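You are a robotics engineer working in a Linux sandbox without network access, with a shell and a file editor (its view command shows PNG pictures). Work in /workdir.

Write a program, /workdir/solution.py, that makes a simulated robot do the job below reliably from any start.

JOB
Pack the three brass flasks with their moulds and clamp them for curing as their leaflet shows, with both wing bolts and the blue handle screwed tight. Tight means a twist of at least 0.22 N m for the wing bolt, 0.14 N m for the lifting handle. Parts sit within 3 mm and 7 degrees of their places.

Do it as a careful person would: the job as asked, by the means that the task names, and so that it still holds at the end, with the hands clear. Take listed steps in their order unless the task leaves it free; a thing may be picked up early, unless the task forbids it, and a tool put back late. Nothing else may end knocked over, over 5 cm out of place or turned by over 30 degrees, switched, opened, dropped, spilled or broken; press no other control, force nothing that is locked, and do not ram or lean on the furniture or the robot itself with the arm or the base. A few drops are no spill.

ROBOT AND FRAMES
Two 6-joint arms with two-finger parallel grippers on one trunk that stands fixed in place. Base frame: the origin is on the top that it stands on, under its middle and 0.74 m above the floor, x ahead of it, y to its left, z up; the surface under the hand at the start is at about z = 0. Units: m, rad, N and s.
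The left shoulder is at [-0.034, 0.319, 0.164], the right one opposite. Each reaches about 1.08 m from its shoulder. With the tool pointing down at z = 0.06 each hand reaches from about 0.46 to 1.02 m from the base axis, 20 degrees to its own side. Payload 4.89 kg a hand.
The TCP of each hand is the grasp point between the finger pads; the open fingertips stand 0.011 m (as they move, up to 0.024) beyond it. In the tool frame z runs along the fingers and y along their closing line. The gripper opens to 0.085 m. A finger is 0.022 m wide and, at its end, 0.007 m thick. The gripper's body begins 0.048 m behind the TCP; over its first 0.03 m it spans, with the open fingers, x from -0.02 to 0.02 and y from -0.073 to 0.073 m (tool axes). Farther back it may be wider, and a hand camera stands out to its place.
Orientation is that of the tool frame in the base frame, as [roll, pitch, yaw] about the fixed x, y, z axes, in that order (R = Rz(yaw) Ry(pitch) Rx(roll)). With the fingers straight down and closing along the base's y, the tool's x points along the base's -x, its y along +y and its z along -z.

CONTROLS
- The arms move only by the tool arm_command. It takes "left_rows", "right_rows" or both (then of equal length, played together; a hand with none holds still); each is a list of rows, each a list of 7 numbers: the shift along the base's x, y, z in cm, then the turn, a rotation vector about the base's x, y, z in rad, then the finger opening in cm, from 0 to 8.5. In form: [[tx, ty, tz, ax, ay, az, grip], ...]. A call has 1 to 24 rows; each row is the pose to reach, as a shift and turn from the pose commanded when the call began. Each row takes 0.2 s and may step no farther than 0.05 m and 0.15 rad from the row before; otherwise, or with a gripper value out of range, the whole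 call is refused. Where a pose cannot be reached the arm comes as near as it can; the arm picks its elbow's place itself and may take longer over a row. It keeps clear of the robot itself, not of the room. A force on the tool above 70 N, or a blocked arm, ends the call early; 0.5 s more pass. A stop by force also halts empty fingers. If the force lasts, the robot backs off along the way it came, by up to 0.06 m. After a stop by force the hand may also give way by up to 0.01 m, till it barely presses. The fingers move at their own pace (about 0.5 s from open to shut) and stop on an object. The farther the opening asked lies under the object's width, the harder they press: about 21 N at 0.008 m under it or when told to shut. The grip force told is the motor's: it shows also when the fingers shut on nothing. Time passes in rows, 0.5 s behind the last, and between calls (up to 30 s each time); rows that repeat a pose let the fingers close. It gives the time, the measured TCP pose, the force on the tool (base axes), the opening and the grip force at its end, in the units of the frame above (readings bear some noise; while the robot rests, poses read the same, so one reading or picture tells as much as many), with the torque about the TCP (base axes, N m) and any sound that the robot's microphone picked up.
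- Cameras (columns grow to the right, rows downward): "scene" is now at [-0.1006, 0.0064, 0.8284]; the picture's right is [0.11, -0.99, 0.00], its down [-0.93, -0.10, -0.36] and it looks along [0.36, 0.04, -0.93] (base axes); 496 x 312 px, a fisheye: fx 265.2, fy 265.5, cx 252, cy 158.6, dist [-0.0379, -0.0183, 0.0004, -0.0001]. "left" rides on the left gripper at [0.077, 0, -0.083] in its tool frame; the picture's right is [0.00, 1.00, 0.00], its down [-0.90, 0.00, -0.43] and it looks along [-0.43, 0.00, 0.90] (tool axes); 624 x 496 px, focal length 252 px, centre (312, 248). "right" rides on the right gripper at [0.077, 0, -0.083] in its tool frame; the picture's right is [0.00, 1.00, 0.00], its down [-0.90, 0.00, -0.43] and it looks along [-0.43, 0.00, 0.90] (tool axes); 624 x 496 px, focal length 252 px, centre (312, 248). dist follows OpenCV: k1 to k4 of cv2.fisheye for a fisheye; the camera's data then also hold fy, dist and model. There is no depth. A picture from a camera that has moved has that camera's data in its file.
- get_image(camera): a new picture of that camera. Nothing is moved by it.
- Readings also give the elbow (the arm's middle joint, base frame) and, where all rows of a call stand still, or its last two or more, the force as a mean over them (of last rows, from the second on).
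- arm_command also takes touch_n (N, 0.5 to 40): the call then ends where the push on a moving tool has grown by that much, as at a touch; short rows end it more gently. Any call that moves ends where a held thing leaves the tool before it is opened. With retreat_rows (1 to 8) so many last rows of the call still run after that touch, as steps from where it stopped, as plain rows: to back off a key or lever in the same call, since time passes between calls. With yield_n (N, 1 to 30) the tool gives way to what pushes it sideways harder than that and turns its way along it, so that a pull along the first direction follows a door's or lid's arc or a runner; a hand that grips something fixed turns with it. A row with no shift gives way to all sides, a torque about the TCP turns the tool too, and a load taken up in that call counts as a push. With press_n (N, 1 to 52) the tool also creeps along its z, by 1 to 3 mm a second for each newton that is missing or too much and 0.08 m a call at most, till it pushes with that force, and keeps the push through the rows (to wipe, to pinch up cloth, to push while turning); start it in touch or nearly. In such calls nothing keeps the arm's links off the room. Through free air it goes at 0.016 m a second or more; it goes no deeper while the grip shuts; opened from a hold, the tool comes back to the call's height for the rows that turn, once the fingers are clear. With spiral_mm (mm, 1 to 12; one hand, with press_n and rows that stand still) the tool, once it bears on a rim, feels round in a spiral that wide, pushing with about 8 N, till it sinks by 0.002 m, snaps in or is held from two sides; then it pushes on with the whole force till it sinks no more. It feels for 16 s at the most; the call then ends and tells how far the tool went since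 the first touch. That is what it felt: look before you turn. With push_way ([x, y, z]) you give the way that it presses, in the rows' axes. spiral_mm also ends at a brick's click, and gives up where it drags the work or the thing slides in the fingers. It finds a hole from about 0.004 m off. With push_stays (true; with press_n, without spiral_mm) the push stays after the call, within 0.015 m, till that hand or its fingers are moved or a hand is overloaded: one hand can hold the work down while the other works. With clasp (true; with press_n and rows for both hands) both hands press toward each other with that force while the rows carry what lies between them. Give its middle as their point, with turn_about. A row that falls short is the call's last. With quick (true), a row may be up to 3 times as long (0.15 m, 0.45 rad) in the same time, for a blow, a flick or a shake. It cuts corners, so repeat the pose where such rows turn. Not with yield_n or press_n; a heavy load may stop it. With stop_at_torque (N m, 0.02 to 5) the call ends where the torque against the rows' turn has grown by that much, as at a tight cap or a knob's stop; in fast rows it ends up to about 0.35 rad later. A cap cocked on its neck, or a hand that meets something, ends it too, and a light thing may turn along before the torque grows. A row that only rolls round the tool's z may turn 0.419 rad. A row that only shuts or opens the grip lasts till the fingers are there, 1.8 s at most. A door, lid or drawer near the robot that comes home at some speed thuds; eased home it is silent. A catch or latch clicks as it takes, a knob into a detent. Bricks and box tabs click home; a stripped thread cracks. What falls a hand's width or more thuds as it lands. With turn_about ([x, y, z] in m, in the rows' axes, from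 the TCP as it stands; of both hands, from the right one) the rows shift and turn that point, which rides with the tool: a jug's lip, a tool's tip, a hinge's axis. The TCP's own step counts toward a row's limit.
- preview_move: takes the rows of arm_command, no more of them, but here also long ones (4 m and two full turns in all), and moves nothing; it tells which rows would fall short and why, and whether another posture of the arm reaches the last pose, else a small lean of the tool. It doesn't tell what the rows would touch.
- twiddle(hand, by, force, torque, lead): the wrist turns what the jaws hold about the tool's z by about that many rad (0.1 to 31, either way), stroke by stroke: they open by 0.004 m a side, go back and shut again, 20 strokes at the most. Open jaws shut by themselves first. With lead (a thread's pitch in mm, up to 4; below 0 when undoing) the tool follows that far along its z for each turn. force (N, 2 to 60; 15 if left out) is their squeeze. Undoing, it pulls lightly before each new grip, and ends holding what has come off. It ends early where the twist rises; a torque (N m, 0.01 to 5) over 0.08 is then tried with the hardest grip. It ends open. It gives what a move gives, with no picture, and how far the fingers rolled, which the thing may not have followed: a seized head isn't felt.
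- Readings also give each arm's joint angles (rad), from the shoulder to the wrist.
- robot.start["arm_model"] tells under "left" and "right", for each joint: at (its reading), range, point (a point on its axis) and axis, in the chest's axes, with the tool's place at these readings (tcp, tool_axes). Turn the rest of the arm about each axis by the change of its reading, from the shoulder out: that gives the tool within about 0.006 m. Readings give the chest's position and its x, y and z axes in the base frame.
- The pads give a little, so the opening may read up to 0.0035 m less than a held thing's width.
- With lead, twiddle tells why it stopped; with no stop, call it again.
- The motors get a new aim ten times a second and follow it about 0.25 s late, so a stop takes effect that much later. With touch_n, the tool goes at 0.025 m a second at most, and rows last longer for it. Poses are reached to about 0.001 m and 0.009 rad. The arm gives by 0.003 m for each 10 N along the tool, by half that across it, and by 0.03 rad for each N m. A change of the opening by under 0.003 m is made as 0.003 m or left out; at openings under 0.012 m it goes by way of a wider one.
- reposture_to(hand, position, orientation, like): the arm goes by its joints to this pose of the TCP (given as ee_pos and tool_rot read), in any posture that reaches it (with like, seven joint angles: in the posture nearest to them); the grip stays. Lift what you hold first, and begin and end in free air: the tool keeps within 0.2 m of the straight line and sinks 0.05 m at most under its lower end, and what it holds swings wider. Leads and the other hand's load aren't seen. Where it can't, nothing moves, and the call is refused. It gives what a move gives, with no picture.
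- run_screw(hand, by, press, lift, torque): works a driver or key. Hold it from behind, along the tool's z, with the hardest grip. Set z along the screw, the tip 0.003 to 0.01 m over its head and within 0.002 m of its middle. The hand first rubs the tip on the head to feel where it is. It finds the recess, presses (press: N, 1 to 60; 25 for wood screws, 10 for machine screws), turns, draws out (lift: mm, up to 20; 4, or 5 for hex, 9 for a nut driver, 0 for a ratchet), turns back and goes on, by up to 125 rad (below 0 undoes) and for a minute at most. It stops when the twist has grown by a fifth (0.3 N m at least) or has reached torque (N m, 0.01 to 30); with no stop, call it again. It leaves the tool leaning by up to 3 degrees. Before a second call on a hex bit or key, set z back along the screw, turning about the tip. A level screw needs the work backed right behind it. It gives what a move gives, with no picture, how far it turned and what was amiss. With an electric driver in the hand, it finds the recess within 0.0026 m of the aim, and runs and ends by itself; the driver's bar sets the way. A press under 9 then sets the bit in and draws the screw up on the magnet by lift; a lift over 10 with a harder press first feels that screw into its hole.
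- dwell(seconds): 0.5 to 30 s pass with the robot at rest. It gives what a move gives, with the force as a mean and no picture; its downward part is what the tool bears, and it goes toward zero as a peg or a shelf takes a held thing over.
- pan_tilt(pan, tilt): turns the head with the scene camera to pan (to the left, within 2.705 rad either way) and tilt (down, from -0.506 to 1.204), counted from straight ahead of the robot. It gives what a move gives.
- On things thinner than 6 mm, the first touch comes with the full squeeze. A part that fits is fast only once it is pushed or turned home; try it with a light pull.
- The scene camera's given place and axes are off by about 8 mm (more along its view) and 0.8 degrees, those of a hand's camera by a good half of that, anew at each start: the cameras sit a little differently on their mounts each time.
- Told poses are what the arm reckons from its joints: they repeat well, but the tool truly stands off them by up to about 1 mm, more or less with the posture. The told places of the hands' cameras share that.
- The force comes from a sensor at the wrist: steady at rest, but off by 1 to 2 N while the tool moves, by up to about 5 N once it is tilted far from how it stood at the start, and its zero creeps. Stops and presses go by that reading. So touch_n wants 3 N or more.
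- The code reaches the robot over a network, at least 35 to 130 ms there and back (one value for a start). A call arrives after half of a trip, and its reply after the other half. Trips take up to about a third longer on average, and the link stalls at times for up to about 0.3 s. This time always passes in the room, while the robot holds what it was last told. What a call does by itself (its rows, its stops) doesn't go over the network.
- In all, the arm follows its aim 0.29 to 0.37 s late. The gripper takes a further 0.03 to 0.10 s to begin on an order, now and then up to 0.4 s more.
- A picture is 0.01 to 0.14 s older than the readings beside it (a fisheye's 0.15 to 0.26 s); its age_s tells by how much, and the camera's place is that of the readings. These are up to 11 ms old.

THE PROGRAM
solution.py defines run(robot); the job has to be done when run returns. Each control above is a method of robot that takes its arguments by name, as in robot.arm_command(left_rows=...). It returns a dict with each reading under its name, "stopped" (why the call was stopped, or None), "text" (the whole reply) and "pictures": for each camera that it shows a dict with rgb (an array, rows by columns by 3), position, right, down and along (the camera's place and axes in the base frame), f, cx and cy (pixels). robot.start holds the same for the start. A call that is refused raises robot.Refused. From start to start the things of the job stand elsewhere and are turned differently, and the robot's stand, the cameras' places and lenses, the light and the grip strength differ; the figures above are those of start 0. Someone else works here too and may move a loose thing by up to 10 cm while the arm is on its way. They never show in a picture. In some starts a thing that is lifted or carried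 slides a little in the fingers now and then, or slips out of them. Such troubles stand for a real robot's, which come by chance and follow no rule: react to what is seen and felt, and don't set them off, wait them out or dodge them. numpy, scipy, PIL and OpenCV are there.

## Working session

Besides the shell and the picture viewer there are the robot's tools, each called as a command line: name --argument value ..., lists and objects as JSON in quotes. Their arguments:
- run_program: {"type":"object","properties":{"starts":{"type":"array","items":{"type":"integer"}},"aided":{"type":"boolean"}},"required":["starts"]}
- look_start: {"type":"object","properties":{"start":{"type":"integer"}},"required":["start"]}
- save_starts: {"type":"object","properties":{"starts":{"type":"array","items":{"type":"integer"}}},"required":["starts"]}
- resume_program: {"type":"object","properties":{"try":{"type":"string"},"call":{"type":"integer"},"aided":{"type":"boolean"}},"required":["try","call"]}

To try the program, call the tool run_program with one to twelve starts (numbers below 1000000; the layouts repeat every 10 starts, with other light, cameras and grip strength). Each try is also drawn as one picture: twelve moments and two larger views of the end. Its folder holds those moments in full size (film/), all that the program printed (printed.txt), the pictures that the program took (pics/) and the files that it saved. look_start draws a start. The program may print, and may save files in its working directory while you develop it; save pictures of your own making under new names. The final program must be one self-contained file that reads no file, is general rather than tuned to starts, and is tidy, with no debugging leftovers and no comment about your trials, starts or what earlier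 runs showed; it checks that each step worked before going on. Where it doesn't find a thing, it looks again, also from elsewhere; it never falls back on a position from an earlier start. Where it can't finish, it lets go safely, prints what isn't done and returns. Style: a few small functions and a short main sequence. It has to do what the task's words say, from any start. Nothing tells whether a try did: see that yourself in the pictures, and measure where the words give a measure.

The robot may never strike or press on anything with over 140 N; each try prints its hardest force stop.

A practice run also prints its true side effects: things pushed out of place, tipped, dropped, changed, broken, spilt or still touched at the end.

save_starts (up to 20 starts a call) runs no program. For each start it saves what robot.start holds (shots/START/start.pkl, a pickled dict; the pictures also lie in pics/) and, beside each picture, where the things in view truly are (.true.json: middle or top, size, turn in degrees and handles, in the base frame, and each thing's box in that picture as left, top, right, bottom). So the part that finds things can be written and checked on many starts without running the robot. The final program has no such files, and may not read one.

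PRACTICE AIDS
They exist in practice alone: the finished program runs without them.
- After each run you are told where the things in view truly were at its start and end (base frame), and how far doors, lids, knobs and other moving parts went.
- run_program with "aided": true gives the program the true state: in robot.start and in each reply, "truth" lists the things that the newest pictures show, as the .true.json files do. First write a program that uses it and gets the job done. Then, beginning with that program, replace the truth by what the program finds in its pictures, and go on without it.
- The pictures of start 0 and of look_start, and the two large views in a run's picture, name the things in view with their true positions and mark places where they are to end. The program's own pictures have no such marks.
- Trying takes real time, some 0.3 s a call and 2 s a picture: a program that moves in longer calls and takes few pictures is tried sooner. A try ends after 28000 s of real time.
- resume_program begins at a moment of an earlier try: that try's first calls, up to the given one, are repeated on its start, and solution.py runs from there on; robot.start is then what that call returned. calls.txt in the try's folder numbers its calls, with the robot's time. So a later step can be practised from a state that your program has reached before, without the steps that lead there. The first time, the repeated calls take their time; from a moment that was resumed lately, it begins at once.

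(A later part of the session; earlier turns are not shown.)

```bash
cd /workdir/dev; wc -l p*.py hooks.py; cat p1_geometry.py p2_shapes.py
```

```text
  157 p1_geometry.py
  117 p2_shapes.py
  250 p3_vision.py
  230 p4_motion.py
  112 p5_survey.py
  363 p6_job.py
   89 hooks.py
 1318 total
"""Packs three dental flasks and clamps them, as the FLASK CLAMP leaflet shows.

Parts are found and measured by fitting edge models to the hand cameras' pictures; the same
models serve to plan grasps and paths. Poses are 4 x 4 matrices in the base frame, in metres.
"""
import collections
import contextlib
import copy
import functools
import itertools

import cv2
import numpy as np
from scipy.spatial.distance import cdist
from scipy.spatial.transform import Rotation

MM = 0.001
DEG = np.pi / 180
UP = np.array([0.0, 0.0, 1.0])


class Failed(Exception):
    """A step did not work."""


class NoWay(Failed):
    """The arm cannot get there safely."""


# ---------------------------------------------------------------- geometry

def shift(x=0.0, y=0.0, z=0.0):
    pose = np.eye(4)
    pose[:3, 3] = x, y, z
    return pose


def turn(axis, angle):
    i, j = {"x": (1, 2), "y": (2, 0), "z": (0, 1)}[axis]
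    pose = np.eye(4)
    pose[i, i] = pose[j, j] = np.cos(angle)
    pose[j, i], pose[i, j] = np.sin(angle), -np.sin(angle)
    return pose


def twist(step):
    """The pose of a six-vector: a shift and a rotation vector."""
    pose = shift(*step[:3])
    pose[:3, :3] = Rotation.from_rotvec(step[3:6]).as_matrix()
    return pose


def moved(pose, step):
    """The pose shifted, and turned about its own origin, along the base's axes."""
    return shift(*pose[:3, 3]) @ twist(step) @ shift(*-pose[:3, 3]) @ pose


def offset(start, end):
    """The six-vector that moves one pose to another."""
    return np.r_[end[:3, 3] - start[:3, 3], Rotation.from_matrix(end[:3, :3] @ start[:3, :3].T).as_rotvec()]


def apply(pose, points):
    return points @ pose[:3, :3].T + pose[:3, 3]


def carried(pose, spheres):
    return np.c_[apply(pose, spheres[:, :3]), spheres[:, 3]]


def grown(spheres, margin):
    return spheres + [0, 0, 0, margin]


def heading(pose):
    return np.arctan2(pose[1, 0], pose[0, 0])


def unit(vectors):
    return vectors / np.maximum(norm(vectors, axis=-1, keepdims=True), 1e-12)


def pointing_down(yaw, tilt=0.0):
    """Tool axes with the camera on the side of yaw and the fingertips tilted away from it."""
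    return turn("z", yaw) @ turn("y", tilt) @ turn("x", np.pi)


norm, inv = np.linalg.norm, np.linalg.inv


# ---------------------------------------------------------------- the arms

SHOULDER = np.array([0.06, -0.42, 0.164])
UPPER_ARM, FOREARM, SIDE_OFFSET, WRIST, TOOL = 0.425, 0.392, 0.134, 0.1, 0.242
TOOL_AT_ZERO = np.array([[-1.0, 0, 0, 0], [0, 0, 1, TOOL], [0, 1, 0, 0], [0, 0, 0, 1]])
MIRROR = {"right": np.eye(4), "left": np.diag([1.0, -1, 1, 1])}
JOINT_LOW = np.array([-2.0, -1.5, 0.25, -1.0, 0.5, -2.98])
JOINT_HIGH = np.array([2.0, 1.85, 2.8, 4.6, 2.64, 2.98])


def forward(side, joints):
    """The tool's pose, and spheres (x, y, z, radius) round the arm's links."""
    shoulder = MIRROR[side] @ shift(*SHOULDER) @ turn("z", joints[0]) @ turn("y", joints[1])
    elbow = shoulder @ shift(z=UPPER_ARM) @ turn("y", joints[2])
    wrist = elbow @ shift(z=FOREARM) @ turn("y", -joints[3])
    tool = wrist @ shift(WRIST, SIDE_OFFSET) @ turn("x", -joints[4]) @ turn("y", joints[5]) @ TOOL_AT_ZERO
    return tool @ MIRROR[side], np.vstack([carried(*link) for link in zip((shoulder, elbow, wrist), LINKS)])


def inverse(side, pose):
    """The joint angles for a pose of the tool, elbow up; None where it is out of reach."""
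    centre = shift(*-SHOULDER) @ MIRROR[side] @ pose @ MIRROR[side] @ inv(TOOL_AT_ZERO)
    radius = norm(centre[:2, 3])
    if radius < SIDE_OFFSET + 0.02:
        return None
    pan = np.arctan2(centre[1, 3], centre[0, 3]) - np.arcsin(SIDE_OFFSET / radius)
    local = turn("z", -pan) @ centre
    pitch = np.arctan2(-local[0, 1], -local[2, 1])
    out, up = local[0, 3] - WRIST * np.cos(pitch), local[2, 3] + WRIST * np.sin(pitch)
    cosine = (out ** 2 + up ** 2 - UPPER_ARM ** 2 - FOREARM ** 2) / (2 * UPPER_ARM * FOREARM)
    bend = np.arccos(np.clip(cosine, -1, 1))
    lift = np.arctan2(out, up) - np.arctan2(FOREARM * np.sin(bend), UPPER_ARM + FOREARM * cosine)
    joints = np.array([pan, lift, bend, lift + bend - pitch, np.arccos(np.clip(local[1, 1], -1, 1)),
                       np.arctan2(-local[1, 0], local[1, 2])])
    return joints if (joints > JOINT_LOW).all() and (joints < JOINT_HIGH).all() else None


def beads(start, end, count):
    """Spheres in a row, from and to (x, y, z, radius) in mm."""
    return np.linspace(start, end, count) * MM


LINKS = [np.vstack([beads((0, 40, 0, 62), (0, 150, 0, 62), 4), beads((0, 138, 50, 50), (0, 138, 400, 50), 8)]),
         np.vstack([beads((0, 10, 0, 60), (0, 150, 0, 60), 4), beads((0, 7, 50, 42), (0, 7, 390, 42), 9)]),
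         np.vstack([beads((0, -15, 0, 42), (0, 130, 0, 42), 5), beads((-20, 134, 0, 42), (110, 134, 0, 42), 5)])]


def fingertip(opening):
    """How far the fingertips stand beyond the TCP."""
    return np.sqrt(0.0575 ** 2 - (opening / 2 - 0.0056) ** 2) - 0.033


@functools.lru_cache
def hand_spheres(opening):
    """Spheres round the fingers, their links, the gripper's body and the camera, in the tool frame."""
    gap, tip = opening / 2 / MM, fingertip(opening) / MM
    knuckle, elbow = (gap + 25, tip - 51), (55 + min(gap, 25) * 0.3, -60 - gap * 0.55)
    rows = [beads((0, 0, -118, 40), (0, 0, -260, 42), 7), beads((0, -22, -72, 21), (0, 22, -72, 21), 3),
            beads((81, -5, -97, 22), (81, 5, -97, 22), 2), beads((45, 0, -118, 9), (62, 0, -110, 9), 2),
            beads((-42, 0, -92, 19), (-42, 0, -110, 19), 2)]
    for s in (-1, 1):
        rows += [beads((x, s * (gap + 3.5), tip - 3, 3.5), (x, s * (gap + 3.5), tip - 36, 3.5), 6) for x in (-8, 0, 8)]
        for x in (-1, 1):
            rows += [beads((7 * x, s * (gap + 9), tip - 12, 4.5), (9 * x, s * (gap + 10), tip - 44, 6), 5),
                     beads((11 * x, s * knuckle[0], knuckle[1], 8), (11 * x, s * elbow[0], elbow[1], 8), 5),
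                     beads((12 * x, s * (gap + 7), tip - 50, 8), (12 * x, s * 13, -78, 8), 4)]
    return np.vstack(rows)


# ---------------------------------------------------------------- the parts, in mm

def rounded(a, b, r):
    angles = np.concatenate([np.linspace(k, k + 1, 5) for k in range(4)]) * np.pi / 2
    corners = np.repeat([[1, 1], [-1, 1], [-1, -1], [1, -1]], 5, axis=0) * [a - r, b - r]
    return corners + r * np.c_[np.cos(angles), np.sin(angles)]


def circle(r, x=0.0, count=20):
    angles = np.arange(count) * 2 * np.pi / count
    return np.c_[x + r * np.cos(angles), r * np.sin(angles)]


def prism(outline, low, high=None, axes=(0, 1, 2)):
    """The two end faces of an extruded outline; with one height, the rim of a hole or a pocket."""
    return np.array([np.c_[outline, np.full(len(outline), z)][:, axes] for z in (low, high) if z is not None]) * MM


def planes_of(faces):
    """Twenty side planes and two end planes (normal, -distance) of a convex prism."""
    low, high = faces
    axis = unit(high[0] - low[0])
    sides = unit(np.cross(np.roll(low, -1, axis=0) - low, axis))
    sides *= np.sign(((low - low.mean(0)) * sides).sum())
    pick = np.arange(20) % len(low)
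    normals, corners = np.vstack([sides[pick], -axis, axis]), np.vstack([low[pick], low[0], high[0]])
    return np.c_[normals, -(normals * corners).sum(1)]


def edges_of(faces):
    """Rows of: point, tangent, the normals of the two faces that meet there, 1 if it shows only as an outline."""
    first, ahead = faces[0], np.roll(faces, -1, axis=1)
    if len(faces) == 1:
        lines = [(first, ahead[0], UP, UP, 0)]
    else:
        normals = planes_of(faces)[:, :3]
        sides = normals[:len(first)]
        lines = [(first, ahead[0], sides, normals[20], 0), (faces[1], ahead[1], sides, normals[21], 0),
                 (first, faces[1], sides, np.roll(sides, 1, axis=0), 1)]
    rows = []
    for *vectors, smooth in lines:
        for start, end, one, other in zip(*np.broadcast_arrays(*vectors)):
            count = max(1, round(norm(end - start) / 0.0025))
            rows += [np.r_[start + (k + 0.5) / count * (end - start), unit(end - start), one, other, smooth]
                     for k in range(count)]
    return np.array(rows)


class Kind:
    """A sort of part: its shape and colour, its width between the jaws and how low the fingertips may go."""

    def __init__(self, name, colour, prisms, width=0.0, tip=0.0, hollow=False, is_round=False):
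        self.name, self.colour, self.hollow, self.is_round = name, np.array(colour), hollow, is_round
        self.width, self.tip = width * MM, tip * MM
        self.solids = np.array([planes_of(faces) for faces in prisms if len(faces) == 2])
        self.edges = np.vstack([edges_of(faces) for faces in prisms])
        self.points = self.edges[:, :3]


class Thing:
    def __init__(self, kind, pose):
        self.kind, self.pose = kind, pose

    @property
    def solids(self):
        return self.kind.solids @ inv(self.pose)

    @property
    def points(self):
        return apply(self.pose, self.kind.points)

    @property
    def place(self):
        return self.pose[:3, 3]


def as_one(things):
    """Several things as one rigid kind, whose frame is the base frame."""
    kind, edges = copy.copy(things[0].kind), []
    for thing in things:
        vectors = thing.kind.edges[:, 3:12].reshape(-1, 3) @ thing.pose[:3, :3].T
        edges.append(np.c_[thing.points, vectors.reshape(-1, 9), thing.kind.edges[:, 12]])
    kind.solids, kind.edges = np.vstack([thing.solids for thing in things]), np.vstack(edges)
    kind.points = kind.edges[:, :3]
    return kind


OCTAGON = np.array([(45.8, -8.1), (45.8, 8.1), (27.8, 23.9), (-27.8, 23.9),
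                    (-45.8, 8.1), (-45.8, -8.1), (-27.8, -23.9), (27.8, -23.9)])
POCKET = rounded(25.3, 15.2, 8.9)
WING = np.array([(-8.2, 132), (8.2, 132), (21.8, 145), (21.8, 152), (19.6, 154.2), (-19.6, 154.2), (-21.8, 152), (-21.8, 145)])
POSTS, RACK_HOLES, PINS = (-60, 60), (-52.2, 52.2), (-38.5, 38.5)
BRASS, STEEL = (-0.25, 0.8, -0.17), (0.0, 0.0, 0.0)

BASE = Kind("base", STEEL, [prism(rounded(73.8, 35.9, 11.7), 0, 14), prism(POCKET, 14)]
            + [prism(circle(9, x), 14, 62.4) for x in POSTS] + [prism(circle(6.6, x), 62.4) for x in POSTS])
LOWER = Kind("lower half", BRASS, [prism(OCTAGON, 3.1, 18.8), prism(rounded(30.8, 20.7, 13.2), 18.8)]
             + [prism(circle(2.4, x, 8), 18.8, 29.3) for x in PINS], width=48, tip=5)
UPPER = Kind("upper half", BRASS, [prism(OCTAGON, 0, 17.9), prism(rounded(29.9, 19.9, 12.5), 17.9)]
             + [prism(circle(2.8, x, 8), 17.9) for x in PINS], width=48, tip=3, hollow=True)
LID = Kind("lid", BRASS, [prism(OCTAGON, 3.8, 12.1), prism(POCKET, 12.1)], width=48, tip=4.2)
MOULDS = [Kind(f"{name} mould", colour, [prism(rounded(29.5, 19.4, 12.8), 0, 19.2)], width=38.5, tip=13)
          for name, colour in (("yellow", (0.0, 0.95, -0.28)), ("blue", (0.0, -0.39, 0.08)), ("pink", (0.15, 0.44, 0.16)))]
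PLATE = Kind("pressure plate", (-0.8, 0.0, 0.0), [prism(rounded(74.5, 18.8, 10.7), 3.2, 14.1), prism(circle(4.4, 0, 12), 14.1)]
             + [prism(circle(5.9, x, 12), 14.1, 20) for x in POSTS] + [prism(circle(4.5, x, 12), 20) for x in POSTS],
             width=38, tip=4.5)
SPRING = Kind("spring", (-0.4, 1.0, 0.45), [prism(circle(10), 0, 25.6), prism(circle(6.8), 25.6)],
              width=20, tip=9, is_round=True)
HANDLE = Kind("handle", (-0.4, -1.1, 0.0), [prism(circle(17.2), 41.3, 58), prism(circle(5, 0, 12), 11.5, 41.3),
                                            prism(circle(8.3), 7.5, 9.1), prism(circle(3.8, 0, 12), 0, 7.5)],
              width=34, tip=42, is_round=True)
BOLT = Kind("wing bolt", STEEL, [prism(WING, -2.9, 2.9, axes=(2, 0, 1)), prism(circle(6, 0, 12), 132, 145.5),
                                 prism(circle(10.7), 130, 132), prism(circle(3.8, 0, 12), 0, 130)], width=44, tip=142)
RACK = Kind("rack", STEEL, [prism(rounded(70.1, 22.2, 4.3), 0, 33.6)]
            + [prism(circle(4.3, x, 12), 33.6) for x in (0, *RACK_HOLES)])
```

```bash
cd /workdir/dev; cat p3_vision.py
```

```text
# ---------------------------------------------------------------- seeing

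CAMERA = shift(0.0768, 0, -0.0831) @ turn("y", -0.4443) @ turn("z", np.pi / 2)

# How far a pose is trusted before a fit: shifts and turns along the thing's own axes.
UPRIGHT = np.array([0.005, 0.005, 1e-5, 1e-4, 1e-4, 0.1])
LEANING = np.array([0.004, 0.004, 2e-4, 0.02, 0.02, 0.1])
LOOSE = np.array([0.004, 0.004, 0.004, 0.05, 0.05, 0.05])
AS_GRIPPED = np.array([0.004, 5e-4, 1e-5, 0.005, 1e-4, 0.005])
SLIPPED = np.array([0.004, 5e-4, 0.004, 0.005, 0.1, 0.005])
MOUNT = np.array([0.008, 0.008, 0.008, 0.015, 0.015, 0.015, 0.001])


class View:
    """A picture of a hand camera. `mount` is its arm's correction: six for the camera, one for the table's height."""

    def __init__(self, picture, mount, opening):
        rgb = np.log(cv2.GaussianBlur(picture["rgb"].astype("f4"), (0, 0), 0.6) + 12)
        red, green, blue = cv2.split(rgb)
        self.colours = np.dstack([(red + green + blue) / 3, (red - blue) * 1.2, (red + blue - 2 * green) * 0.6])
        self.focus, self.centre, self.mount = picture["f"], np.array([picture["cx"], picture["cy"]]), mount
        self.told = shift(*picture["position"])
        self.told[:3, :3] = Rotation.from_matrix(np.c_[picture["right"], picture["down"], picture["along"]]).as_matrix()
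        self.clear = np.zeros(red.shape, "u1")
        self.clear[4:-4, 4:-4] = 1
        spheres = hand_spheres(opening)
        for point, radius in zip(apply(inv(CAMERA @ twist(mount)), spheres[:, :3]), spheres[:, 3]):
            if point[2] > radius + 0.005:
                pixel = np.int32(self.centre + self.focus * point[:2] / point[2])
                cv2.circle(self.clear, pixel.tolist(), int(self.focus * radius / point[2]) + 2, 0, -1)
        plain = self.colours[::4, ::4][self.clear[::4, ::4] > 0]
        self.colours -= np.median(plain, axis=0)

    @property
    def pose(self):
        return shift(z=self.mount[6]) @ self.told @ twist(self.mount)

    @property
    def tool(self):
        return shift(z=self.mount[6]) @ self.told @ inv(CAMERA)

    def pixels(self, points):
        local = apply(inv(self.pose), points)
        return (self.centre + self.focus * local[..., :2] / np.maximum(local[..., 2:], 1e-3)).astype("f4")

    def shows(self, points):
        return cv2.remap(self.clear, np.atleast_2d(self.pixels(points))[None], None, cv2.INTER_NEAREST)[0] > 0


def hidden(solids, points, eye, skin):
    """Which points have a solid, thinned by skin, between them and the eye."""
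    near = solids[..., :3] @ points.T + solids[..., 3:] + skin
    far = (solids[..., :3] @ eye + solids[..., 3] + skin)[..., None]
    crossing = near / np.where(near == far, 1e-12, near - far)
    enter = np.where(near > 0, np.where(far > 0, 2, crossing), 0).max(1)
    leave = np.where(far > 0, np.where(near > 0, -1, crossing), 1).min(1)
    return (enter < leave).any(0)


def visible_edges(view, thing, scene):
    """The indices of the thing's edge points that the view should show."""
    edges, eye = thing.kind.edges, view.pose[:3, 3]
    own_eye = apply(inv(thing.pose), eye)
    facing = [((own_eye - edges[:, :3]) * edges[:, k:k + 3]).sum(1) > 0 for k in (6, 9)]
    points = thing.points
    index = np.flatnonzero(np.where(edges[:, 12] > 0, facing[0] ^ facing[1], facing[0] | facing[1]) & view.shows(points))
    index = index[~hidden(thing.kind.solids, edges[index, :3], own_eye, 3e-4)]
    ray = unit(eye - points.mean(0))
    for other in scene:
        if other is not thing and len(index) and norm(np.cross(other.place - points.mean(0), ray)) < 0.2:
            index = index[~hidden(other.solids, points[index], eye, 2e-4)]
    return index


def match_edges(view, points, tangents, reach):
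    """Looks across each edge for a step in colour; gives the normals, the steps' offsets and their strengths."""
    pixels = view.pixels(points)
    along = unit(view.pixels(points + tangents * MM) - pixels)
    across = along[:, ::-1] * [1, -1]
    steps = np.arange(-reach - 1, reach + 1.01, 0.5)
    grid = pixels[:, None, None] + steps[:, None, None] * across[:, None, None] \
        + np.array([[-1.5], [0], [1.5]]) * along[:, None, None]
    samples = cv2.remap(view.colours, grid.reshape(len(points), -1, 2).astype("f4"), None, cv2.INTER_CUBIC,
                        borderMode=cv2.BORDER_REPLICATE).reshape(len(points), -1, 3, 3).mean(2)
    slope = norm(samples[:, 2:] - samples[:, :-2], axis=2)
    before, here, after, steps = slope[:, :-2], slope[:, 1:-1], slope[:, 2:], steps[2:-2]
    peaks = here * ((here >= before) & (here > after))
    best = np.arange(len(points)), np.argmax(np.sqrt(peaks) * np.exp(-0.8 * (steps / reach) ** 2), axis=1)
    between = (before - after)[best] / np.minimum((before - 2 * here + after)[best], -1e-6)
    return across, steps[best[1]] + 0.25 * np.clip(between, -1, 1), peaks[best]


def matches(view, thing, index, reach):
    """Offsets (px) and strengths of the picture's edges, and how they change with the thing's pose and the mount."""
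    own, camera = thing.kind.edges[index], view.pose
    points = apply(thing.pose, own[:, :3])
    across, offsets, strengths = match_edges(view, points, own[:, 3:6] @ thing.pose[:3, :3].T, reach)
    local = apply(inv(camera), points)
    in_camera = np.c_[across, -(across * local[:, :2]).sum(1) / local[:, 2]] * view.focus / local[:, 2:]
    in_base = in_camera @ camera[:3, :3].T
    in_thing = in_base @ thing.pose[:3, :3]
    return offsets, strengths, np.c_[in_thing, np.cross(own[:, :3] - thing.kind.points.mean(0), in_thing),
                                     -in_camera, -np.cross(local, in_camera), -in_base[:, 2]]


def fit(views, things, trust, scene=(), reaches=(7, 7, 5, 4, 3, 2, 2), mount=None):
    """Moves the things, and the camera's mount if given, till their edges lie on those in the views."""
    starts, count = [thing.pose for thing in things], 6 * len(things)
    stiffness = np.r_[np.tile(trust, len(things)), MOUNT * (1e-6 if mount is None else 1)] ** -2.0
    state = np.r_[np.zeros(count), np.zeros(7) if mount is None else mount]
    for turn_no, reach in enumerate(reaches):
        if turn_no % 3 == 0:
            seen = [(view, k, visible_edges(view, thing, scene)) for view in views for k, thing in enumerate(things)]
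        normal, pull = np.diag(stiffness), -stiffness * state
        for view, k, index in seen:
            if len(index) >= 8:
                offsets, strengths, slopes = matches(view, things[k], index, reach)
                weights = strengths ** 2 / (strengths ** 2 + 0.05 ** 2) / (1 + (offsets / (0.3 * reach)) ** 2)
                columns = np.r_[6 * k:6 * k + 6, count:count + 7]
                normal[np.ix_(columns, columns)] += slopes.T @ (slopes * weights[:, None])
                pull[columns] += slopes.T @ (weights * offsets)
        state += np.linalg.solve(normal, pull)
        for thing, start, step in zip(things, starts, state[:count].reshape(-1, 6)):
            middle = thing.kind.points.mean(0)
            thing.pose = start @ shift(*middle) @ twist(step) @ shift(*-middle)
        if mount is not None:
            mount[:] = state[count:]


def support(views, thing, scene=()):
    """The share of the thing's edges that the views bear out, 0 to 1; near views count most."""
    found = total = 0.0
    for view in views:
        index = visible_edges(view, thing, scene)
        if len(index) >= 8:
            offsets, strengths, slopes = matches(view, thing, index, 2)
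            weights = (slopes[:, :3] ** 2).sum(1)
            found += weights @ (np.minimum(strengths / 0.06, 1) * np.exp(-offsets ** 2))
            total += weights.sum()
    return found / max(total, 1e-9)


# ---------------------------------------------------------------- finding

CELL = 0.002
TABLE = np.stack(np.meshgrid(np.arange(0.0, 0.68, CELL), np.arange(-0.82, 0.32, CELL), indexing="ij"), axis=-1)


def mosaic(views, height):
    """The views seen from above at a height and blended: colours, and edges as doubled-angle vectors."""
    points = np.dstack([TABLE, np.full(TABLE.shape[:2], height)])
    total, weights = 0.0, 1e-3
    for view in views:
        pixels, rays = view.pixels(points), view.pose[:3, 3] - points
        colours = cv2.remap(view.colours, pixels, None, cv2.INTER_LINEAR)
        dx, dy = (cv2.Sobel(colours, cv2.CV_32F, *order, scale=0.125) for order in ((0, 1), (1, 0)))
        edges = np.dstack([(dx ** 2 - dy ** 2).sum(2), (2 * dx * dy).sum(2)])
        edges /= (dx ** 2 + dy ** 2).sum(2, keepdims=True) + 0.03 ** 2
        weight = cv2.remap(view.clear, pixels, None, cv2.INTER_NEAREST) * (rays[..., 2] / (rays ** 2).sum(2)) ** 6
        total, weights = total + np.dstack([colours, edges]) * weight[..., None], weights + weight
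    blend = (total / weights[..., None]).astype("f4")
    return blend[..., :3], cv2.GaussianBlur(blend[..., 3:], (0, 0), 0.9)


def correlate(image, points, values):
    """For each cell, the mean of image x values at the points around it."""
    cells = np.round(points / CELL).astype(int)
    half = np.abs(cells).max()
    kernel = np.zeros((2 * half + 1, 2 * half + 1), "f4")
    np.add.at(kernel, tuple((cells + half).T), values / len(points))
    return cv2.filter2D(image, -1, kernel, borderType=cv2.BORDER_CONSTANT)


def proposals(views, kind, rest, count):
    """The likeliest poses of a kind that lies as `rest` does, each with how well its colour agrees."""
    edges = kind.edges[(kind.edges[:, 12] == 0) & (np.maximum(kind.edges[:, 6:9] @ rest[2, :3], kind.edges[:, 9:12] @ rest[2, :3]) > 0.5)]
    points, tangents = apply(rest, edges[:, :3]), edges[:, 3:6] @ rest[:3, :3].T
    height = points[norm(points[:, :2], axis=1).argmax(), 2]
    level = np.abs(points[:, 2] - height) < 0.008
    points, angles = points[level, :2], 2 * np.arctan2(tangents[level, 1], tangents[level, 0])
    colours, steps = mosaic(views, height)
    spread = np.r_[0.4, [0.12 + 0.22 * norm(kind.colour[1:])] * 2]
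    alike = np.exp(-0.5 * (((colours - kind.colour) / spread) ** 2).sum(2)).astype("f4")
    scores, tints, yaws = [], [], np.arange(0, np.pi, np.pi if kind.is_round else 10 * DEG)
    for yaw in yaws:
        turned = points @ turn("z", yaw)[:2, :2].T
        tint = correlate(alike, turned * 0.92, 1.0)
        if not kind.is_round:
            middle = correlate(alike, turned * 0.3, 1.0)
            tint *= 1 - middle if kind.hollow else np.sqrt(np.abs(middle))
        outline = correlate(steps[..., 0].copy(), turned, -np.cos(angles + 2 * yaw)) \
            + correlate(steps[..., 1].copy(), turned, -np.sin(angles + 2 * yaw))
        scores.append(outline * tint)
        tints.append(tint)
    scores = np.array(scores)
    best = scores.max(0)
    peaks = np.argwhere((best == cv2.dilate(best, np.ones((15, 15)))) & (best > 0.02))
    found = []
    for i, j in sorted(peaks, key=lambda cell: -best[tuple(cell)])[:count]:
        k = scores[:, i, j].argmax()
        found.append((Thing(kind, shift(*TABLE[i, j]) @ turn("z", yaws[k] - np.pi) @ rest), tints[k][i, j]))
    return found


IN_RACK = {HANDLE: shift(z=0.027), BOLT: shift(z=0.004)}


def identify(views, kinds, scene=(), least=0.33):
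    """Finds things of the listed kinds clear of those in the scene; each place goes to the kind that fits it best."""
    rated = []
    for kind in dict.fromkeys(kinds):
        for thing, tint in proposals(views, kind, IN_RACK.get(kind, np.eye(4)), 7 if kind.colour[1] > 0.7 else 4):
            fit(views, [thing], UPRIGHT, scene, reaches=(5, 5, 4, 3, 2))
            rated.append((support(views, thing, scene) * min(1.0, tint / 0.45), thing))
    found, wanted = [], list(kinds)
    for score, thing in sorted(rated, key=lambda pair: -pair[0]):
        if score > least and thing.kind in wanted and all(norm((thing.place - other.place)[:2]) > 0.025
                                                          for other in [*scene, *found]):
            found.append(thing)
            wanted.remove(thing.kind)
    return found


def best_fit(views, kind, poses, trust, scene):
    """The thing that the views bear out best, fitted from each of the poses, and its support."""
    things = [Thing(kind, pose) for pose in poses]
    for thing in things:
        fit(views, [thing], trust, scene)
    return max(((thing, support(views, thing, scene)) for thing in things), key=lambda pair: pair[1])


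def rack_round(views, handle):
    """The grey rack shows poorly from afar, so it is sought round the blue handle that stands in its middle."""
    poses = [shift(*handle.place[:2]) @ turn("z", -yaw) for yaw in np.arange(0, np.pi, 10 * DEG)]
    return best_fit(views, RACK, poses, UPRIGHT * [0.3, 0.3, 1, 1, 1, 1], [handle])


def boundary(brightness, middle, yaws, least):
    """The nearest long straight edge on the table beyond `least`, as a frame on it with x pointing outward."""
    gaps, along = np.meshgrid(np.arange(least, least + 0.25, CELL), np.arange(-0.14, 0.14, 0.005), indexing="ij")
    frames, steps = [shift(*middle) @ turn("z", yaw) for yaw in yaws], []
    for frame in frames:
        cells = (apply(frame, np.dstack([gaps, along, 0 * gaps]))[..., :2] - TABLE[0, 0]) / CELL
        band = cv2.remap(brightness, cells[..., ::-1].astype("f4"), None, cv2.INTER_LINEAR, borderMode=cv2.BORDER_REPLICATE)
        steps.append(np.abs(np.median(band[2:] - band[:-2], axis=1)))
    strongest = np.max(steps, axis=0)
    peaks = np.flatnonzero((strongest > 0.5 * strongest.max()) & (strongest >= np.roll(strongest, -1)))
    return frames[np.argmax(steps, axis=0)[peaks[0]]] @ shift(x=gaps[peaks[0] + 1, 0])
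```

```bash
cd /workdir/dev; cat p4_motion.py
```

```text
# ---------------------------------------------------------------- moving

WIDE, PLAY, SQUEEZE = 0.085, 0.009, 0.008
RISE, PITCH, GIVE = 0.055, 0.00125, 0.00033


class Arm:
    """An arm with its hand and camera. `aim` is the pose last commanded, `load` the thing held, in the tool frame."""

    def __init__(self, robot, side):
        self.robot, self.side, self.reading = robot, side, robot.start
        self.mount, self.bias, self.out_of_reach = np.zeros(7), np.zeros(3), []
        self.aim, self.opening, self.gripping = self.pose, WIDE, None
        self.load = self.source = None

    def read(self, name):
        return np.array(self.reading[f"{self.side}_{name}"])

    @property
    def pose(self):
        pose = shift(*self.read("ee_pos") + self.bias + self.mount[6] * UP)
        pose[:3, :3] = Rotation.from_euler("xyz", self.read("tool_rot")).as_matrix()
        return pose

    @property
    def joints(self):
        return np.delete(self.read("joint angles"), 2)

    @property
    def hand(self):
        """Spheres round the hand and what it holds."""
        spheres = hand_spheres(self.gripping.width if self.gripping else self.opening)
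        return np.vstack([spheres, np.insert(self.load.points[::6], 3, 0.003, axis=1)]) if self.load else spheres

    def send(self, steps, **options):
        opening = self.gripping.width - SQUEEZE if self.gripping else self.opening
        rows = [[*(step * [100, 100, 100, 1, 1, 1]).tolist(), 100 * opening] for step in steps]
        self.reading = self.robot.arm_command(**{f"{self.side}_rows": rows}, **options)
        if self.gripping and abs(self.read("grip_width") - self.gripping.width) > 0.003:
            self.aim, self.load = self.pose, None
            raise Failed(f"the {self.gripping.name} is not between the fingers")
        return self.reading["stopped"]

    def play(self, steps, **stop):
        """Plays six-vectors counted from the aim, and tells whether the stop asked for ended them."""
        way, stopped = steps[-1], self.send(steps, **stop)
        goal = self.aim = moved(self.aim, way)
        if stopped and way.any():
            self.aim = moved(goal, way * (offset(goal, self.pose) @ way) / (way @ way))
        miss = offset(self.aim, self.pose)
        if norm(miss[:3]) > 0.005 or norm(miss[3:]) > 0.05 or stopped and not stop:
            self.aim = self.pose
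            self.out_of_reach.append(goal)
            raise Failed(stopped or f"the {self.side} arm fell short")
        self.aim = moved(self.aim, 0.2 * miss)
        return bool(stopped)

    def close(self, kind):
        self.gripping = kind
        self.play([np.zeros(6)])

    def open(self):
        self.gripping = self.load = None
        self.play([np.zeros(6)])

    def feel_for_hole(self):
        self.send([np.zeros(6)] * 2, press_n=6, spiral_mm=4, push_way=[0, 0, -1])
        self.aim = self.pose

    def follow(self, poses):
        for first in range(0, len(poses), 24):
            self.play([offset(self.aim, pose) for pose in poses[first:first + 24]])

    def line(self, pose, **stop):
        way = offset(self.aim, pose)
        count = int(max(norm(way[:3]) / 0.04, norm(way[3:]) / 0.13)) + 1
        return self.play([way * (k + 1) / count for k in range(count)], **stop)

    def roll(self, angle, pace=0.41, push=0.0, **stop):
        """Turns clockwise about the vertical, sinking as a thread does and pushing down by some newtons meanwhile."""
        way = np.array([0, 0, -PITCH * max(angle, 0) / (2 * np.pi), 0, 0, -angle])
        shares = np.linspace(0, 1, int(abs(angle) / pace) + 2)[1:]
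        if push:
            give = np.array([0, 0, -GIVE * push, 0, 0, 0])
            return self.play([way * share + give for share in (0, 0, 0, *shares, 1, 1)] + [way], **stop)
        return self.play([way * share for share in shares], **stop)

    def sweep(self, start, end):
        """Moves along a straight line in joint space."""
        ends = np.linspace(start, end, 25)
        steps = np.array([offset(*pair) for pair in itertools.pairwise(forward(self.side, q)[0] for q in ends)])
        count = int(24 * max(norm(steps[:, :3], axis=1).max() / 0.04, norm(steps[:, 3:], axis=1).max() / 0.125)) + 1
        self.follow([forward(self.side, q)[0] for q in [*np.linspace(start, end, count + 1)[1:], end]])

    def look(self):
        """A new view. The camera's place is told more truly than the tool's, so it corrects the latter."""
        picture = self.robot.get_image(camera=self.side)["pictures"][self.side]
        view = View(picture, self.mount, float(self.read("grip_width")))
        self.bias += (view.tool - self.pose)[:3, 3]
        return view


# ---------------------------------------------------------------- keeping clear

READY = np.array([0.0, 0.0, 0.5, 0.5, np.pi / 2, 0.0])
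REST = {"left": READY, "right": np.array([1.2, 0.0, 0.4, 0.4, np.pi / 2, 1.2])}
MAST = np.vstack([beads((0, 0, 0, 52), (0, 0, 60, 52), 3), beads((55, 0, 105, 32), (-60, 0, 105, 40), 5),
                  beads((15, 0, 120, 38), (-240, 0, 730, 38), 18), beads((-100, 0, 840, 85), (-200, 0, 840, 85), 2)])
PEDESTAL = beads((60, -420, 0, 96), (60, -420, 170, 86), 5)
LEVERS = np.array([0.8, 0.8, 0.6, 0.35, 0.3, 0.1])


def ridge(frame, profile, left=-2000, right=2000):
    """A solid with a profile of (x, z) in mm, drawn out along the frame's y."""
    return planes_of(prism(np.array(profile, float), left, right, axes=(0, 2, 1))) @ inv(frame)


def floor(height):
    return ridge(shift(z=height), [(-2000, 0), (2000, 0), (2000, -500), (-2000, -500)])


class Bench:
    """The things on the table, those of them that are packed, and the solids of the room."""

    def __init__(self, robot):
        self.left, self.right = self.arms = [Arm(robot, side) for side in ("left", "right")]
        self.things, self.packed, self.tight, self.expected = [], [], [], None
        self.room = [floor(0.06), ridge(np.eye(4), [(300, 0), (900, 0), (900, 200), (300, 200)])]

    def other(self, arm):
        return self.right if arm is self.left else self.left

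    def loose(self, kind):
        return [thing for thing in self.things if thing.kind is kind and thing not in self.packed]


class Space:
    """All that one arm has to keep clear of, with the other arm where it is or at the given joints."""

    def __init__(self, bench, arm, other_joints=None, extra=()):
        other = bench.other(arm)
        tool, links = forward(other.side, other.joints if other_joints is None else other_joints)
        self.side, self.out_of_reach, self.pedestal = arm.side, arm.out_of_reach, carried(MIRROR[arm.side], PEDESTAL)
        self.spheres = np.vstack([MAST, carried(MIRROR[other.side], PEDESTAL), grown(links, 0.015),
                                  grown(carried(tool, other.hand), 0.008)])
        self.solids = np.vstack([[*bench.room, *extra], *(thing.solids for thing in bench.things)])

    def pinch(self, joints, hand, margin=0.0):
        """By how much the arm lacks ample room, in mm; infinite where it comes too close to something."""
        if joints is None:
            return np.inf
        tool, links = forward(self.side, joints)
        hand = carried(tool, hand)
        own = np.vstack([hand, links])
        heights = np.maximum(self.solids[..., :3] @ own[:, :3].T + self.solids[..., 3:], 0)
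        gaps = np.minimum(np.hypot(heights[:, :20].max(1), heights[:, 20:].max(1)).min(0), apart(own, self.spheres))
        gaps[:len(hand)] = np.minimum(gaps[:len(hand)], apart(hand, np.vstack([self.pedestal, grown(links[:20], 0.022)])))
        gaps, radii = gaps - margin, own[:, 3]
        return np.inf if (gaps < 1.1 * radii).any() else max((1.7 * radii - gaps).max(), 0) / MM

    def pinch_at(self, poses, hand):
        """The worst pinch over tool poses that follow each other without the wrist having to unwind."""
        joints = [inverse(self.side, pose) for pose in poses]
        if any(q is None for q in joints) or np.abs(np.diff(joints, axis=0)).max(initial=0) > 1.5:
            return np.inf
        if any((np.abs(pose - bad) < [0.15, 0.15, 0.15, 0.025]).all() for bad in self.out_of_reach for pose in poses):
            return np.inf
        worst = 0.0
        for q in joints:
            worst = max(worst, self.pinch(q, hand)) if worst < np.inf else worst
        return worst

    def is_free(self, start, end, hand, margin=0.0):
        count = int(span(start, end) / 0.02) + 2
        return all(self.pinch(q, hand, margin) < np.inf for q in np.linspace(start, end, count)[1:])

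    def has_exit(self, pose, hand):
        joints = inverse(self.side, pose)
        return any(self.pinch(q, hand, 0.014) < np.inf for q in exits(self, joints, hand))


def apart(spheres, others):
    """How far the middle of each sphere lies from the nearest of the others."""
    return (cdist(spheres[:, :3], others[:, :3]) - others[:, 3]).min(1)


def span(*joints):
    return (np.abs(np.diff(joints, axis=0)) @ LEVERS).sum()


def exits(space, joints, hand):
    """The joints themselves and those that can be reached from them by rising or drawing back."""
    tool, upright = forward(space.side, joints)[0], np.r_[joints[0], READY[1:5], joints[5]]
    ways = [inverse(space.side, shift(z=height) @ tool) for height in (0.04, 0.08, 0.13, 0.2)]
    ways += [inverse(space.side, shift(z=0.035) @ tool @ shift(y=aside)) for aside in (-0.035, 0.035)]
    ways += [joints + share * (upright - joints) for share in (0.15, 0.3, 0.6, 1.0)]
    return (tuple(q) for q in [joints, *ways] if q is not None and (q is joints or space.is_free(joints, q, hand)))


def route(bench, arm, goal):
    """The shortest of some ways over the things to the goal's joints, with a wide margin if there is one."""
    start, hand = arm.joints, arm.hand
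    near, far = Space(bench, arm), Space(bench, arm, extra=[floor(0.028)])
    if near.pinch(goal, hand) < np.inf:
        ends = [list(exits(near, joints, hand)) for joints in (start, goal)]
        for margin in (0.014, 0.004):
            is_free = functools.cache(lambda a, b: far.is_free(np.array(a), np.array(b), hand, margin))
            firsts, lasts = ([q for q in end if is_free(q, q)] for end in ends)
            ways = [(a, *hub, b) for a in firsts for b in lasts for hub in ([], [tuple(READY)])]
            for way in sorted(ways, key=lambda way: span(start, *way, goal)):
                if all(is_free(*leg) for leg in itertools.pairwise(way)):
                    return [start, *way, goal]
    raise NoWay(f"the {arm.side} arm finds no free way")


def swing(bench, arm, goal):
    for leg in itertools.pairwise(route(bench, arm, goal)):
        if span(*leg):
            arm.sweep(*leg)


def travel(bench, arm, pose):
    swing(bench, arm, inverse(arm.side, pose))


def rest(bench, arm):
    if span(arm.joints, REST[arm.side]) > 0.03:
        swing(bench, arm, REST[arm.side])
```

```bash
cd /workdir/dev; cat p5_survey.py
```

```text
# ---------------------------------------------------------------- surveying

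KIT = [BASE, PLATE, HANDLE, *MOULDS, *[LOWER, UPPER, LID] * 3, SPRING, SPRING]
OVERVIEW = [shift(0.3, y, z) @ pointing_down(yaw * DEG, tilt * DEG) for y, z, yaw, tilt in (
    (0.12, 0.3, 90, 0), (-0.08, 0.3, 90, 0), (-0.27, 0.3, 90, 0), (-0.41, 0.28, 90, 20), (-0.26, 0.28, 170, 0), (0, 0.28, 180, 0))]
ANGLES = [(180, 0), (180, 25), (90, 25), (90, -20), (20, 15), (270, 20), (270, -20), (135, 0), (225, 0)]


def vantages(place, distance=0.25):
    """Tool poses from which the camera sees a place from many sides."""
    sight = apply(CAMERA, np.array([0, -0.14, 1]) * distance)
    return [shift(*place) @ pointing_down(yaw * DEG, tilt * DEG) @ shift(*-sight) for yaw, tilt in ANGLES]


def views_from(bench, arm, poses, count=6):
    """Views from the first of the poses that the arm can get to."""
    rest(bench, bench.other(arm))
    views = []
    for pose in poses:
        with contextlib.suppress(NoWay):
            if len(views) < count:
                travel(bench, arm, pose)
                views.append(arm.look())
    if not views:
        raise NoWay(f"the {arm.side} camera cannot be brought to look")
    return views


def room_round(views, base, parts):
    """The table, the wall on the right, the leaflet's board ahead, and the unknown things left of the parts."""
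    brightness = mosaic(views, 0.0)[0][..., 0].copy()
    x, y = np.vstack([part.points for part in parts])[:, :2].T - base.place[:2, None]
    wall = boundary(brightness, base.place[:2] + [0.09, 0], [-np.pi / 2], -y.min())
    board = boundary(brightness, base.place[:2] + [0, 0.08], np.arange(-6, 6.1, 0.75) * DEG, x.max() - 0.015)
    others = shift(y=base.place[1] + y.max() + 0.012) @ turn("z", np.pi / 2)
    return [floor(0.0), ridge(wall, [(0, 0), (500, 0), (500, 2000), (0, 2000)]),
            ridge(board, [(0, 0), (500, 0), (500, 270), (143, 270)]),
            ridge(others, [(0, 0), (900, 0), (900, 140), (40, 140)], right=-200)]


def calibrate(bench, arm, views=()):
    """Finds how the camera sits on the hand, from views of the flat parts from several sides."""
    views = [*views, *views_from(bench, arm, vantages(bench.packed[0].place), 5)]
    flat = [thing for thing in bench.things if thing.kind in (BASE, PLATE, LOWER, UPPER, LID)]
    fit(views, flat, UPRIGHT * 0.001, bench.things, (12, 9, 7, 6, 5, 4), arm.mount)
    fit(views, flat, UPRIGHT, bench.things, (7, 6, 5, 4, 3, 2, 2, 2), arm.mount)
    if np.median([support(views, thing, bench.things) for thing in flat]) < 0.45:
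        raise Failed(f"the {arm.side} camera could not be calibrated")


def missing(bench):
    wanted = [*KIT, BOLT, BOLT]
    for thing in bench.things:
            wanted.remove(thing.kind)
    return wanted


def find_stack(bench, views):
    """Finds the base with all that is packed on it, where it stood or elsewhere."""
    moves = [base.pose @ inv(bench.packed[0].pose) for base, _ in proposals(views, BASE, np.eye(4), 3)]
    stack, _ = best_fit(views, as_one(bench.packed), [np.eye(4), *moves], UPRIGHT, [])
    for part in bench.packed:
        part.pose = stack.pose @ part.pose


def recognise(bench, views):
    """Replaces the loose things by those that the views show, on the table, in the rack or on the stack."""
    racks = bench.loose(RACK)
    bench.things = list(bench.packed)
    bench.things += identify(views, [kind for kind in missing(bench) if kind is not BOLT], bench.packed)
    for handle in bench.loose(HANDLE):
        racks = [rack_round(views, handle)[0]]
    bench.things += racks
    for rack, x in itertools.product(racks, RACK_HOLES):
        bolt, score = best_fit(views, BOLT, [rack.pose @ shift(x * MM) @ IN_RACK[BOLT]], LEANING, bench.things)
        if score > 0.35 and BOLT in missing(bench):
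            bench.things.append(bolt)
    if bench.expected and bench.expected.kind in missing(bench):
        poses = [shift(z=z) @ bench.expected.pose for z in (0, 0.004, 0.008, 0.012)]
        thing, score = best_fit(views, bench.expected.kind, poses, LOOSE, bench.things)
        bench.things += [thing] * int(score > 0.5)


def search(bench, views):
    """Finds the loose things anew; while some are missing, it looks from further places."""
    recognise(bench, views)
    for arm, y in ((bench.left, -0.25), (bench.left, 0.05), (bench.right, -0.4), (bench.left, -0.1)):
        if missing(bench):
            with contextlib.suppress(NoWay):
                views = views + views_from(bench, arm, vantages([0.3, y, 0], 0.36), 4)
            recognise(bench, views)
    if missing(bench):
        raise Failed(f"the {missing(bench)[0].name} is not to be found")


def survey(bench):
    """Finds the kit and the room round it, and calibrates both hand cameras."""
    arm = bench.left
    travel(bench, arm, OVERVIEW[0])
    swing(bench, bench.right, READY)
    views = views_from(bench, arm, OVERVIEW)
    anchors = [thing for kind in (BASE, PLATE, UPPER, *MOULDS[1:])
               for thing, _ in proposals(views, kind, np.eye(4), KIT.count(kind))]
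    fit(views, anchors, UPRIGHT, anchors, (9, 9, 7, 6, 5, 4, 3, 3), arm.mount)
    search(bench, views)
    bench.packed = bench.loose(BASE)
    bench.room = room_round(views, bench.packed[0], [thing for thing in bench.things if thing.kind in KIT])
    calibrate(bench, arm, views)
    calibrate(bench, bench.right)
```

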